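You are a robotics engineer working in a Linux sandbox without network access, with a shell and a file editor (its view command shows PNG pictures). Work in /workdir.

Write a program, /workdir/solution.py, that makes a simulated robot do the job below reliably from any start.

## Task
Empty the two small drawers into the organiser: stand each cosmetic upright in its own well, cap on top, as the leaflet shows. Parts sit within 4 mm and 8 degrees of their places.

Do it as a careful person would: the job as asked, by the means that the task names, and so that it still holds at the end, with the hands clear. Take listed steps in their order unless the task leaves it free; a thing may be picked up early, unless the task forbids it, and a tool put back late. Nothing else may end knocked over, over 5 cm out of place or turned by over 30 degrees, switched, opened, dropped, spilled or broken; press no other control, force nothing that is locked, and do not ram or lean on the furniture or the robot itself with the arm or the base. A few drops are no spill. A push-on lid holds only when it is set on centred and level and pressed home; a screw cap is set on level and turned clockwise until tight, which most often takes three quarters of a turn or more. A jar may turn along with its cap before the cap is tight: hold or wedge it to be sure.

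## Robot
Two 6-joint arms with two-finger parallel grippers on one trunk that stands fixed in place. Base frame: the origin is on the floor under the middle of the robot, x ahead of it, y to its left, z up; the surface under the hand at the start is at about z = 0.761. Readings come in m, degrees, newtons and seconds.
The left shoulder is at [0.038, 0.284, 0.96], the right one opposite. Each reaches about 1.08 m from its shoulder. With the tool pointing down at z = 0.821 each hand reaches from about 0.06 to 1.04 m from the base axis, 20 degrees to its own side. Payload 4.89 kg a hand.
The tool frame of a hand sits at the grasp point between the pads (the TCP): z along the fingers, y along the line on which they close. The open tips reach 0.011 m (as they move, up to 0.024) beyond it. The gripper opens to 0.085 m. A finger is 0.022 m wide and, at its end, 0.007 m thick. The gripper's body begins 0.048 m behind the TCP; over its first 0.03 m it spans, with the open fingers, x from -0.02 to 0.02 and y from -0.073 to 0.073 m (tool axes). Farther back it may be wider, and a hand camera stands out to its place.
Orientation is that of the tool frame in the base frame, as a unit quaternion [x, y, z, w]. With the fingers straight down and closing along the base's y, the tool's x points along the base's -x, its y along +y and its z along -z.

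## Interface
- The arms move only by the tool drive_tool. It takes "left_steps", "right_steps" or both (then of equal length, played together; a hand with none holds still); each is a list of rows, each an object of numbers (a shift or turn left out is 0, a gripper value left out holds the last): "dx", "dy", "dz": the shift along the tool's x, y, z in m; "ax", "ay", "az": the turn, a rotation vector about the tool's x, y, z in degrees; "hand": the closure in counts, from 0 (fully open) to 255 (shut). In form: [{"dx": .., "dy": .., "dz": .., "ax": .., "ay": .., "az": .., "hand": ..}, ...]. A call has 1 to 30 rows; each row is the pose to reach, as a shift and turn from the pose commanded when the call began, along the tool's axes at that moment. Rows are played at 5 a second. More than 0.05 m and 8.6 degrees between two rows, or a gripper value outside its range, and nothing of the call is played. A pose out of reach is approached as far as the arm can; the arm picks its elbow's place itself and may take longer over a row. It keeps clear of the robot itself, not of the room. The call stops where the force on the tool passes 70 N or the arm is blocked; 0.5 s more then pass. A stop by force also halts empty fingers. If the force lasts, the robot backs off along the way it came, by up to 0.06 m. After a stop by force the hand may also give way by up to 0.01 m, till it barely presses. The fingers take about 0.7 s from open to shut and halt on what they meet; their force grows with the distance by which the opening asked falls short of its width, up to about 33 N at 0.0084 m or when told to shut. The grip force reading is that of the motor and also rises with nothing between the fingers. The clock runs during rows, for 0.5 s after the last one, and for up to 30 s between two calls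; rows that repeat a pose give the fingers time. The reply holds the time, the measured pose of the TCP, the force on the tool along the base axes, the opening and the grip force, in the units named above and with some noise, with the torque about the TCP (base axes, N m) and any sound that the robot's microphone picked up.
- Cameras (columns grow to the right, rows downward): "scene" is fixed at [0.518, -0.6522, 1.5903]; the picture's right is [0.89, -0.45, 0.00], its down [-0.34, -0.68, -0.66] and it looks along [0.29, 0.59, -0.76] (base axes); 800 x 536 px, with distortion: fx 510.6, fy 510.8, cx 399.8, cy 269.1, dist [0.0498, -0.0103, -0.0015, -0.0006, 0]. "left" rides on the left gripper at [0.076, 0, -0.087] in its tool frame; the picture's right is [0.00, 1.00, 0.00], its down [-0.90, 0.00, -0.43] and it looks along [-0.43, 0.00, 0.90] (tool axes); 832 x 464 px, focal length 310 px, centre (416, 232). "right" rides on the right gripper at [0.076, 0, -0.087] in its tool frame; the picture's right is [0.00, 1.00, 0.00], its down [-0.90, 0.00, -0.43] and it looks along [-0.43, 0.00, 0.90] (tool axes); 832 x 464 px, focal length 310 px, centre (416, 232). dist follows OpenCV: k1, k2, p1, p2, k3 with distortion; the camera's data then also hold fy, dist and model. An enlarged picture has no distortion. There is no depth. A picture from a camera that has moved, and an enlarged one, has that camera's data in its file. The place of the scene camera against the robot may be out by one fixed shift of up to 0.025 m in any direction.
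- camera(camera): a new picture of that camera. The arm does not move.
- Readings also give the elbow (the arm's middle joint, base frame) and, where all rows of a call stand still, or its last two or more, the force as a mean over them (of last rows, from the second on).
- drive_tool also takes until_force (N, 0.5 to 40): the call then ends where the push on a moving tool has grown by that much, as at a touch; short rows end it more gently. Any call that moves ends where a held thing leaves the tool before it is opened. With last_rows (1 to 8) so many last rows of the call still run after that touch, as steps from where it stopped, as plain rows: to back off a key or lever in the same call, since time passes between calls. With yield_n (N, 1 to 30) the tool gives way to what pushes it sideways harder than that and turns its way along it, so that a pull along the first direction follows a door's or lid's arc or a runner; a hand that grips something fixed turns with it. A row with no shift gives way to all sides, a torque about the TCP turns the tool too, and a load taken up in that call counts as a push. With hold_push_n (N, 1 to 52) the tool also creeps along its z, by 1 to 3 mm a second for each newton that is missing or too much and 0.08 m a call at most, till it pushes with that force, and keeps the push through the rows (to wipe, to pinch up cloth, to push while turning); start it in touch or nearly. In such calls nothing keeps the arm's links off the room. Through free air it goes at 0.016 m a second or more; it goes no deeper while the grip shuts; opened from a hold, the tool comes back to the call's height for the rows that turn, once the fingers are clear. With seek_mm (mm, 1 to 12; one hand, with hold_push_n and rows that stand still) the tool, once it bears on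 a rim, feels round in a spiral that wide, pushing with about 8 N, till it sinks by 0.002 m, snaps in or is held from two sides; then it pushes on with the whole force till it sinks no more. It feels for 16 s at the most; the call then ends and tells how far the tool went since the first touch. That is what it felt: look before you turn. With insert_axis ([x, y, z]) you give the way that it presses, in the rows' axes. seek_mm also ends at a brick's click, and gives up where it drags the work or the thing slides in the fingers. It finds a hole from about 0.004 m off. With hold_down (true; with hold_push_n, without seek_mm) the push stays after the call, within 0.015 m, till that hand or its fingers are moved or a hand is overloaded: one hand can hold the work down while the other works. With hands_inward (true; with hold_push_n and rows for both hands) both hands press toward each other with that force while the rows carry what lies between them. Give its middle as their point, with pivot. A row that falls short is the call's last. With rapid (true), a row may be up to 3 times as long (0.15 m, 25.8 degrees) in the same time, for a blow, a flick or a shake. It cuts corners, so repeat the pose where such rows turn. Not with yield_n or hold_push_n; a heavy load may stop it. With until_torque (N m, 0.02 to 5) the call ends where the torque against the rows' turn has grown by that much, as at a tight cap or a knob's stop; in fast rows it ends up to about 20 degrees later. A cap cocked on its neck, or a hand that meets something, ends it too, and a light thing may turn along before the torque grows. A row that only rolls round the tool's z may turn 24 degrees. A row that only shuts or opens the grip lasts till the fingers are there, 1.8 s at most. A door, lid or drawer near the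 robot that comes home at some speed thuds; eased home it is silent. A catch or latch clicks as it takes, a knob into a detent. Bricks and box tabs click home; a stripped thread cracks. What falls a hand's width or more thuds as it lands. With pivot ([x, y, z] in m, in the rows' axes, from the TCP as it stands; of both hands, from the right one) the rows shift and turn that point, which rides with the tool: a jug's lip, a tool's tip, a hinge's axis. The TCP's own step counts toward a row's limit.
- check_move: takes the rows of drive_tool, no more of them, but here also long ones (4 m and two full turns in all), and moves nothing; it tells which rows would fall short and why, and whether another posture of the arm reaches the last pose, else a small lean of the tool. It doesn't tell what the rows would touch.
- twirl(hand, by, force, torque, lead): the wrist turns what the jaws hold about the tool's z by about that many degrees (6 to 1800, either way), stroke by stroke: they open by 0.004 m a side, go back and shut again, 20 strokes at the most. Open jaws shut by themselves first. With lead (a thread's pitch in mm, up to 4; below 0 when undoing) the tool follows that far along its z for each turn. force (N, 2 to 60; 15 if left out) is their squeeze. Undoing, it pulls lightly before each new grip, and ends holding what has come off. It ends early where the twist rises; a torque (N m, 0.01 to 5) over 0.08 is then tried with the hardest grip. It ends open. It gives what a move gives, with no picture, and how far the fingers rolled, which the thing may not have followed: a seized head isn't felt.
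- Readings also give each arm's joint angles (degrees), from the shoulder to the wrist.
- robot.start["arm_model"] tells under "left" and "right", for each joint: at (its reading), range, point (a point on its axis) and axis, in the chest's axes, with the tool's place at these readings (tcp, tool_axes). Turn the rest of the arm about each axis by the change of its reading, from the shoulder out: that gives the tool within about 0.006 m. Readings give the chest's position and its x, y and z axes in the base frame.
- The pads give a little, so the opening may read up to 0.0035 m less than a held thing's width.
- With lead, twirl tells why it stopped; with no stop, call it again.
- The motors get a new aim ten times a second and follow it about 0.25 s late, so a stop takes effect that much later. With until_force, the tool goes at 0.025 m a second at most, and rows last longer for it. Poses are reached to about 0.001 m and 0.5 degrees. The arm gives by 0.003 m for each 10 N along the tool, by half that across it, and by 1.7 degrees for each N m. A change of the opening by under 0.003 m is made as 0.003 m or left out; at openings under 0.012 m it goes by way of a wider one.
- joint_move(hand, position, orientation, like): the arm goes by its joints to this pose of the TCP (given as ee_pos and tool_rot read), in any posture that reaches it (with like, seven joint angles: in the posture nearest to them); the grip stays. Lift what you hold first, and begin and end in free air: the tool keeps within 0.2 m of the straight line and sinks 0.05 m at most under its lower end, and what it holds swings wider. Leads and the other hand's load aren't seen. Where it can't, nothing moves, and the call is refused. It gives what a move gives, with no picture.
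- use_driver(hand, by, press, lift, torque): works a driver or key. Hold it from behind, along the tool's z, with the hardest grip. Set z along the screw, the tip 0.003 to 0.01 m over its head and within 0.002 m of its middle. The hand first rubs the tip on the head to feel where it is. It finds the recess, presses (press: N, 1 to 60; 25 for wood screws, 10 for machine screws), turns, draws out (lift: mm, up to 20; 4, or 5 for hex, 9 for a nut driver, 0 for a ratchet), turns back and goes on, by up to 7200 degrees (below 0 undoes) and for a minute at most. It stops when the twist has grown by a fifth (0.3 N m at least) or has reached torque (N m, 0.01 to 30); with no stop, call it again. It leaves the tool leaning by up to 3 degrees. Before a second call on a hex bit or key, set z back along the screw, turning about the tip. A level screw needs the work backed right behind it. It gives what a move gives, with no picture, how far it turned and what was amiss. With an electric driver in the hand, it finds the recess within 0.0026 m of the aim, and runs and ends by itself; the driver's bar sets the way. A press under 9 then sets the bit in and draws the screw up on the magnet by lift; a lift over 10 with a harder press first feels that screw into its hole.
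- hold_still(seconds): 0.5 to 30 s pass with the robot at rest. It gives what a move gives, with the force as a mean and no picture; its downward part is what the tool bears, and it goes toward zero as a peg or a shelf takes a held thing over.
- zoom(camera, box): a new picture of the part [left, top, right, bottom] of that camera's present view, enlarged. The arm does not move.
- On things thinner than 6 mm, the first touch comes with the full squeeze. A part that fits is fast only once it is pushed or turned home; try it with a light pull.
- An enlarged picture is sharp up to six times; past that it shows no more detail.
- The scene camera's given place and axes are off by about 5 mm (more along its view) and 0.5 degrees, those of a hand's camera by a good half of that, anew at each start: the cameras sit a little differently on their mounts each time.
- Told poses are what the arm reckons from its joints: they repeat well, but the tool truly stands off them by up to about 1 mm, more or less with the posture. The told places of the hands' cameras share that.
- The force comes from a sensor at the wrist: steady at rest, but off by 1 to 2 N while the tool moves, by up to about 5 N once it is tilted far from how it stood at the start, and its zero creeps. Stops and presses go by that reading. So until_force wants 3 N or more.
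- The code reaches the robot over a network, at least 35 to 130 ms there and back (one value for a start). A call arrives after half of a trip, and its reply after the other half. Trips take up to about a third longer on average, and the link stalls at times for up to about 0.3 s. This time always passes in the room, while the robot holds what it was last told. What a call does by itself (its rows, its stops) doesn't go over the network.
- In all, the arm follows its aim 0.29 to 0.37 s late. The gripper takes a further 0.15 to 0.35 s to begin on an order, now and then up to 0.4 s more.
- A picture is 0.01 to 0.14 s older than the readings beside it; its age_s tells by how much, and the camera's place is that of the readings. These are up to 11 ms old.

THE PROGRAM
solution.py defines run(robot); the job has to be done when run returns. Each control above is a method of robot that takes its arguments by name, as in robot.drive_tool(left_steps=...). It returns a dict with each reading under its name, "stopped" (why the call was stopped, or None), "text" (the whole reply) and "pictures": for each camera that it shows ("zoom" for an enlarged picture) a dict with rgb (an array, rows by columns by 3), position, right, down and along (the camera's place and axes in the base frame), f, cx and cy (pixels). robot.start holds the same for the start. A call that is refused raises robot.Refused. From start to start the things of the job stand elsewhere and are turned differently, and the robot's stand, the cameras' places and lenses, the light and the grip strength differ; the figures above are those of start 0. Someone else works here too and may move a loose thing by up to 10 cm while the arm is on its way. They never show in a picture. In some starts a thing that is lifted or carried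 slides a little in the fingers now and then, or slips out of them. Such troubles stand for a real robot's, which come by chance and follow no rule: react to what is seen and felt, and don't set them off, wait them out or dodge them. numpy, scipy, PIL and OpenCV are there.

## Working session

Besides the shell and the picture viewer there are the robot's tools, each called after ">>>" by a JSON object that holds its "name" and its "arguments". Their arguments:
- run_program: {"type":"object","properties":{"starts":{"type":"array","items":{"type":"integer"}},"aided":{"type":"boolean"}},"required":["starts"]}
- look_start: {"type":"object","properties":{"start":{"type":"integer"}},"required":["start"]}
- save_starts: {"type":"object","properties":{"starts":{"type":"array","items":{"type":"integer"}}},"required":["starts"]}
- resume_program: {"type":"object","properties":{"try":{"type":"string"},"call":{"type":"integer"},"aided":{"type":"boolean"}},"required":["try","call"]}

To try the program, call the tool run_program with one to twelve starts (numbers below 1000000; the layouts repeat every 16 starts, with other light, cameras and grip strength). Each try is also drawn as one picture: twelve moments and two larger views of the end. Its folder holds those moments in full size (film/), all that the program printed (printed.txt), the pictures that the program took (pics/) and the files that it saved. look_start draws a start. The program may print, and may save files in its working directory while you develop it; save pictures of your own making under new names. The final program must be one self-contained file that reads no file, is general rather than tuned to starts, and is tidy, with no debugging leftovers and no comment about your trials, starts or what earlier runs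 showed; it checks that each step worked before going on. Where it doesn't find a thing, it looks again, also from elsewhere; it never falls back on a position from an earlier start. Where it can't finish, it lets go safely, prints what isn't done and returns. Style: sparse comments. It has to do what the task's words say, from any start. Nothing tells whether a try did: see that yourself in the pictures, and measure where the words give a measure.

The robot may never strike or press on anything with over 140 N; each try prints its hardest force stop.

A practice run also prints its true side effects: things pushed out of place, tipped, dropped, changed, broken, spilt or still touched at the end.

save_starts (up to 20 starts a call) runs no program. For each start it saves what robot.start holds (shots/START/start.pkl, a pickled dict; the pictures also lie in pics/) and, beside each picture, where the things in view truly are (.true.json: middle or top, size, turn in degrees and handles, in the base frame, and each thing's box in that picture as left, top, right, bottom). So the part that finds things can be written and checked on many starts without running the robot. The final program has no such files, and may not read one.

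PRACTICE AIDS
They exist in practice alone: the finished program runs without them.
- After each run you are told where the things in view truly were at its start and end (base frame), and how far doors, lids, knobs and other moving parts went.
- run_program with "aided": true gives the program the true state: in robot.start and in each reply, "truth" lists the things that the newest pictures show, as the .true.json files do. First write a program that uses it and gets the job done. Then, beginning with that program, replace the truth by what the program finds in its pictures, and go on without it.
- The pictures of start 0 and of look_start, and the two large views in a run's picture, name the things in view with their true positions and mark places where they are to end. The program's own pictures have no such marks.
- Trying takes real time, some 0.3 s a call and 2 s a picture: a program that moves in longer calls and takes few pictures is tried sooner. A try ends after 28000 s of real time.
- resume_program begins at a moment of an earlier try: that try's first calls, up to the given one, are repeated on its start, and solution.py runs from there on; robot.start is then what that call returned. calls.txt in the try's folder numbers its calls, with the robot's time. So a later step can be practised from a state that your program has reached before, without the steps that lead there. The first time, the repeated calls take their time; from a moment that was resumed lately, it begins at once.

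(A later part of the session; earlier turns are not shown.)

View /workdir/m.png

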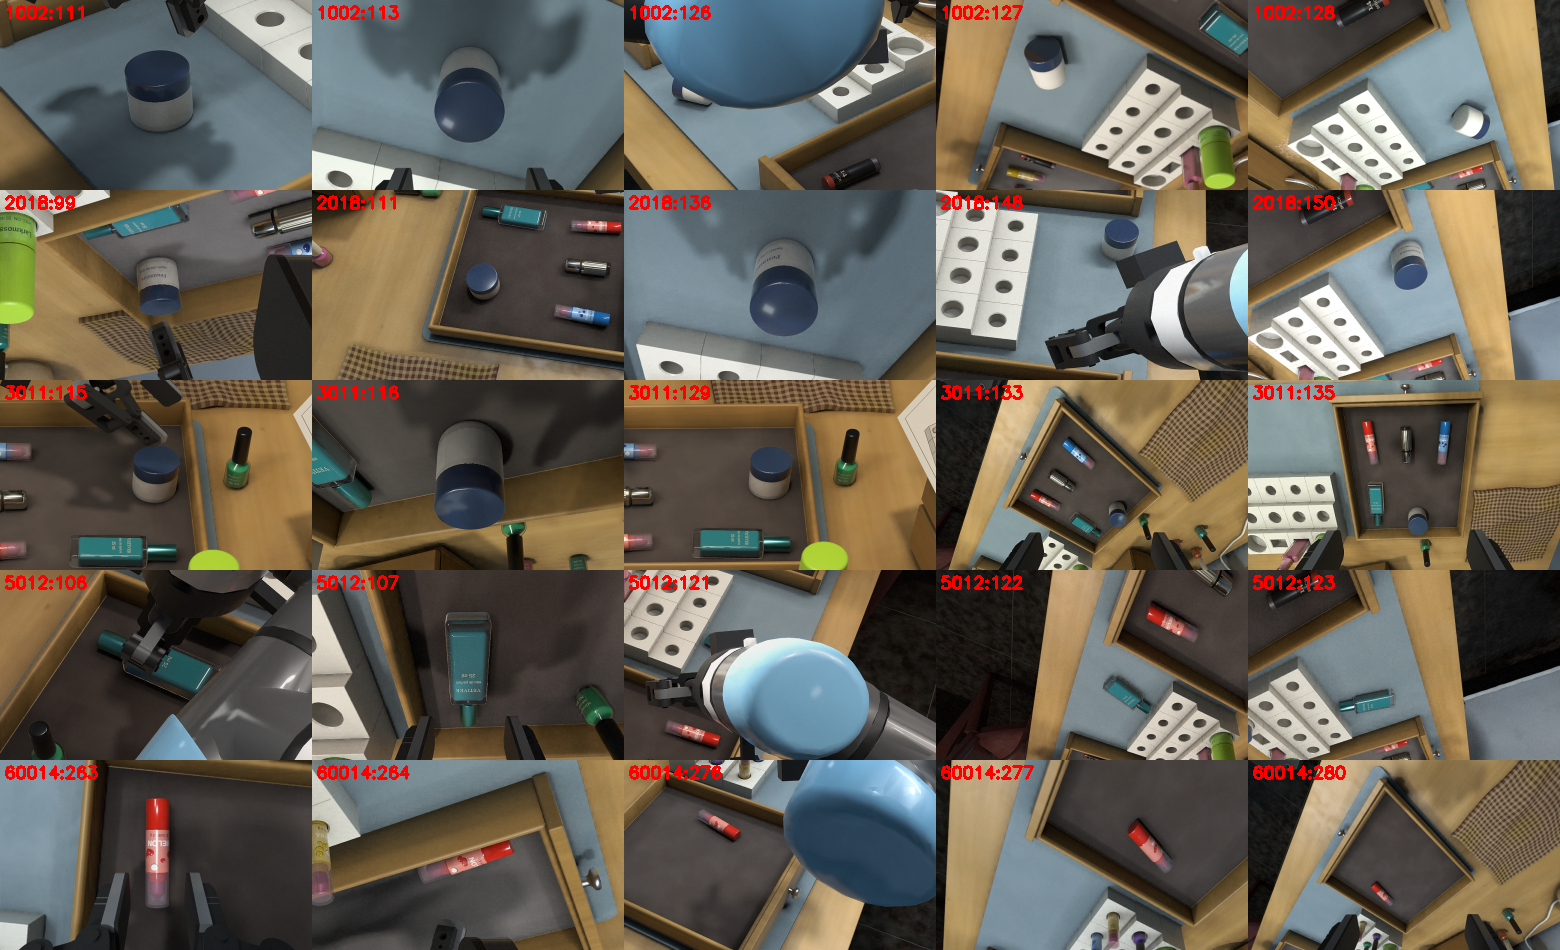

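```bash
cd /workdir && cmp solution.py runs/020_start1002/solution.py && cmp solution.py runs/018_start48/solution.py && echo "final file = tested file"; grep -n -i 'truth\|pickle\|open(\|imwrite\|imread' solution.py; grep -n 'print(' solution.py; python3 -m py_compile solution.py && wc -l solution.py
```

```text
final file = tested file
1926:            print(f"{item.name}: {trouble}")
1948:            print(f"Setback: {trouble}")
1950:        print(f"Not done: the {item.name} is not in its well.")
1950 solution.py
```

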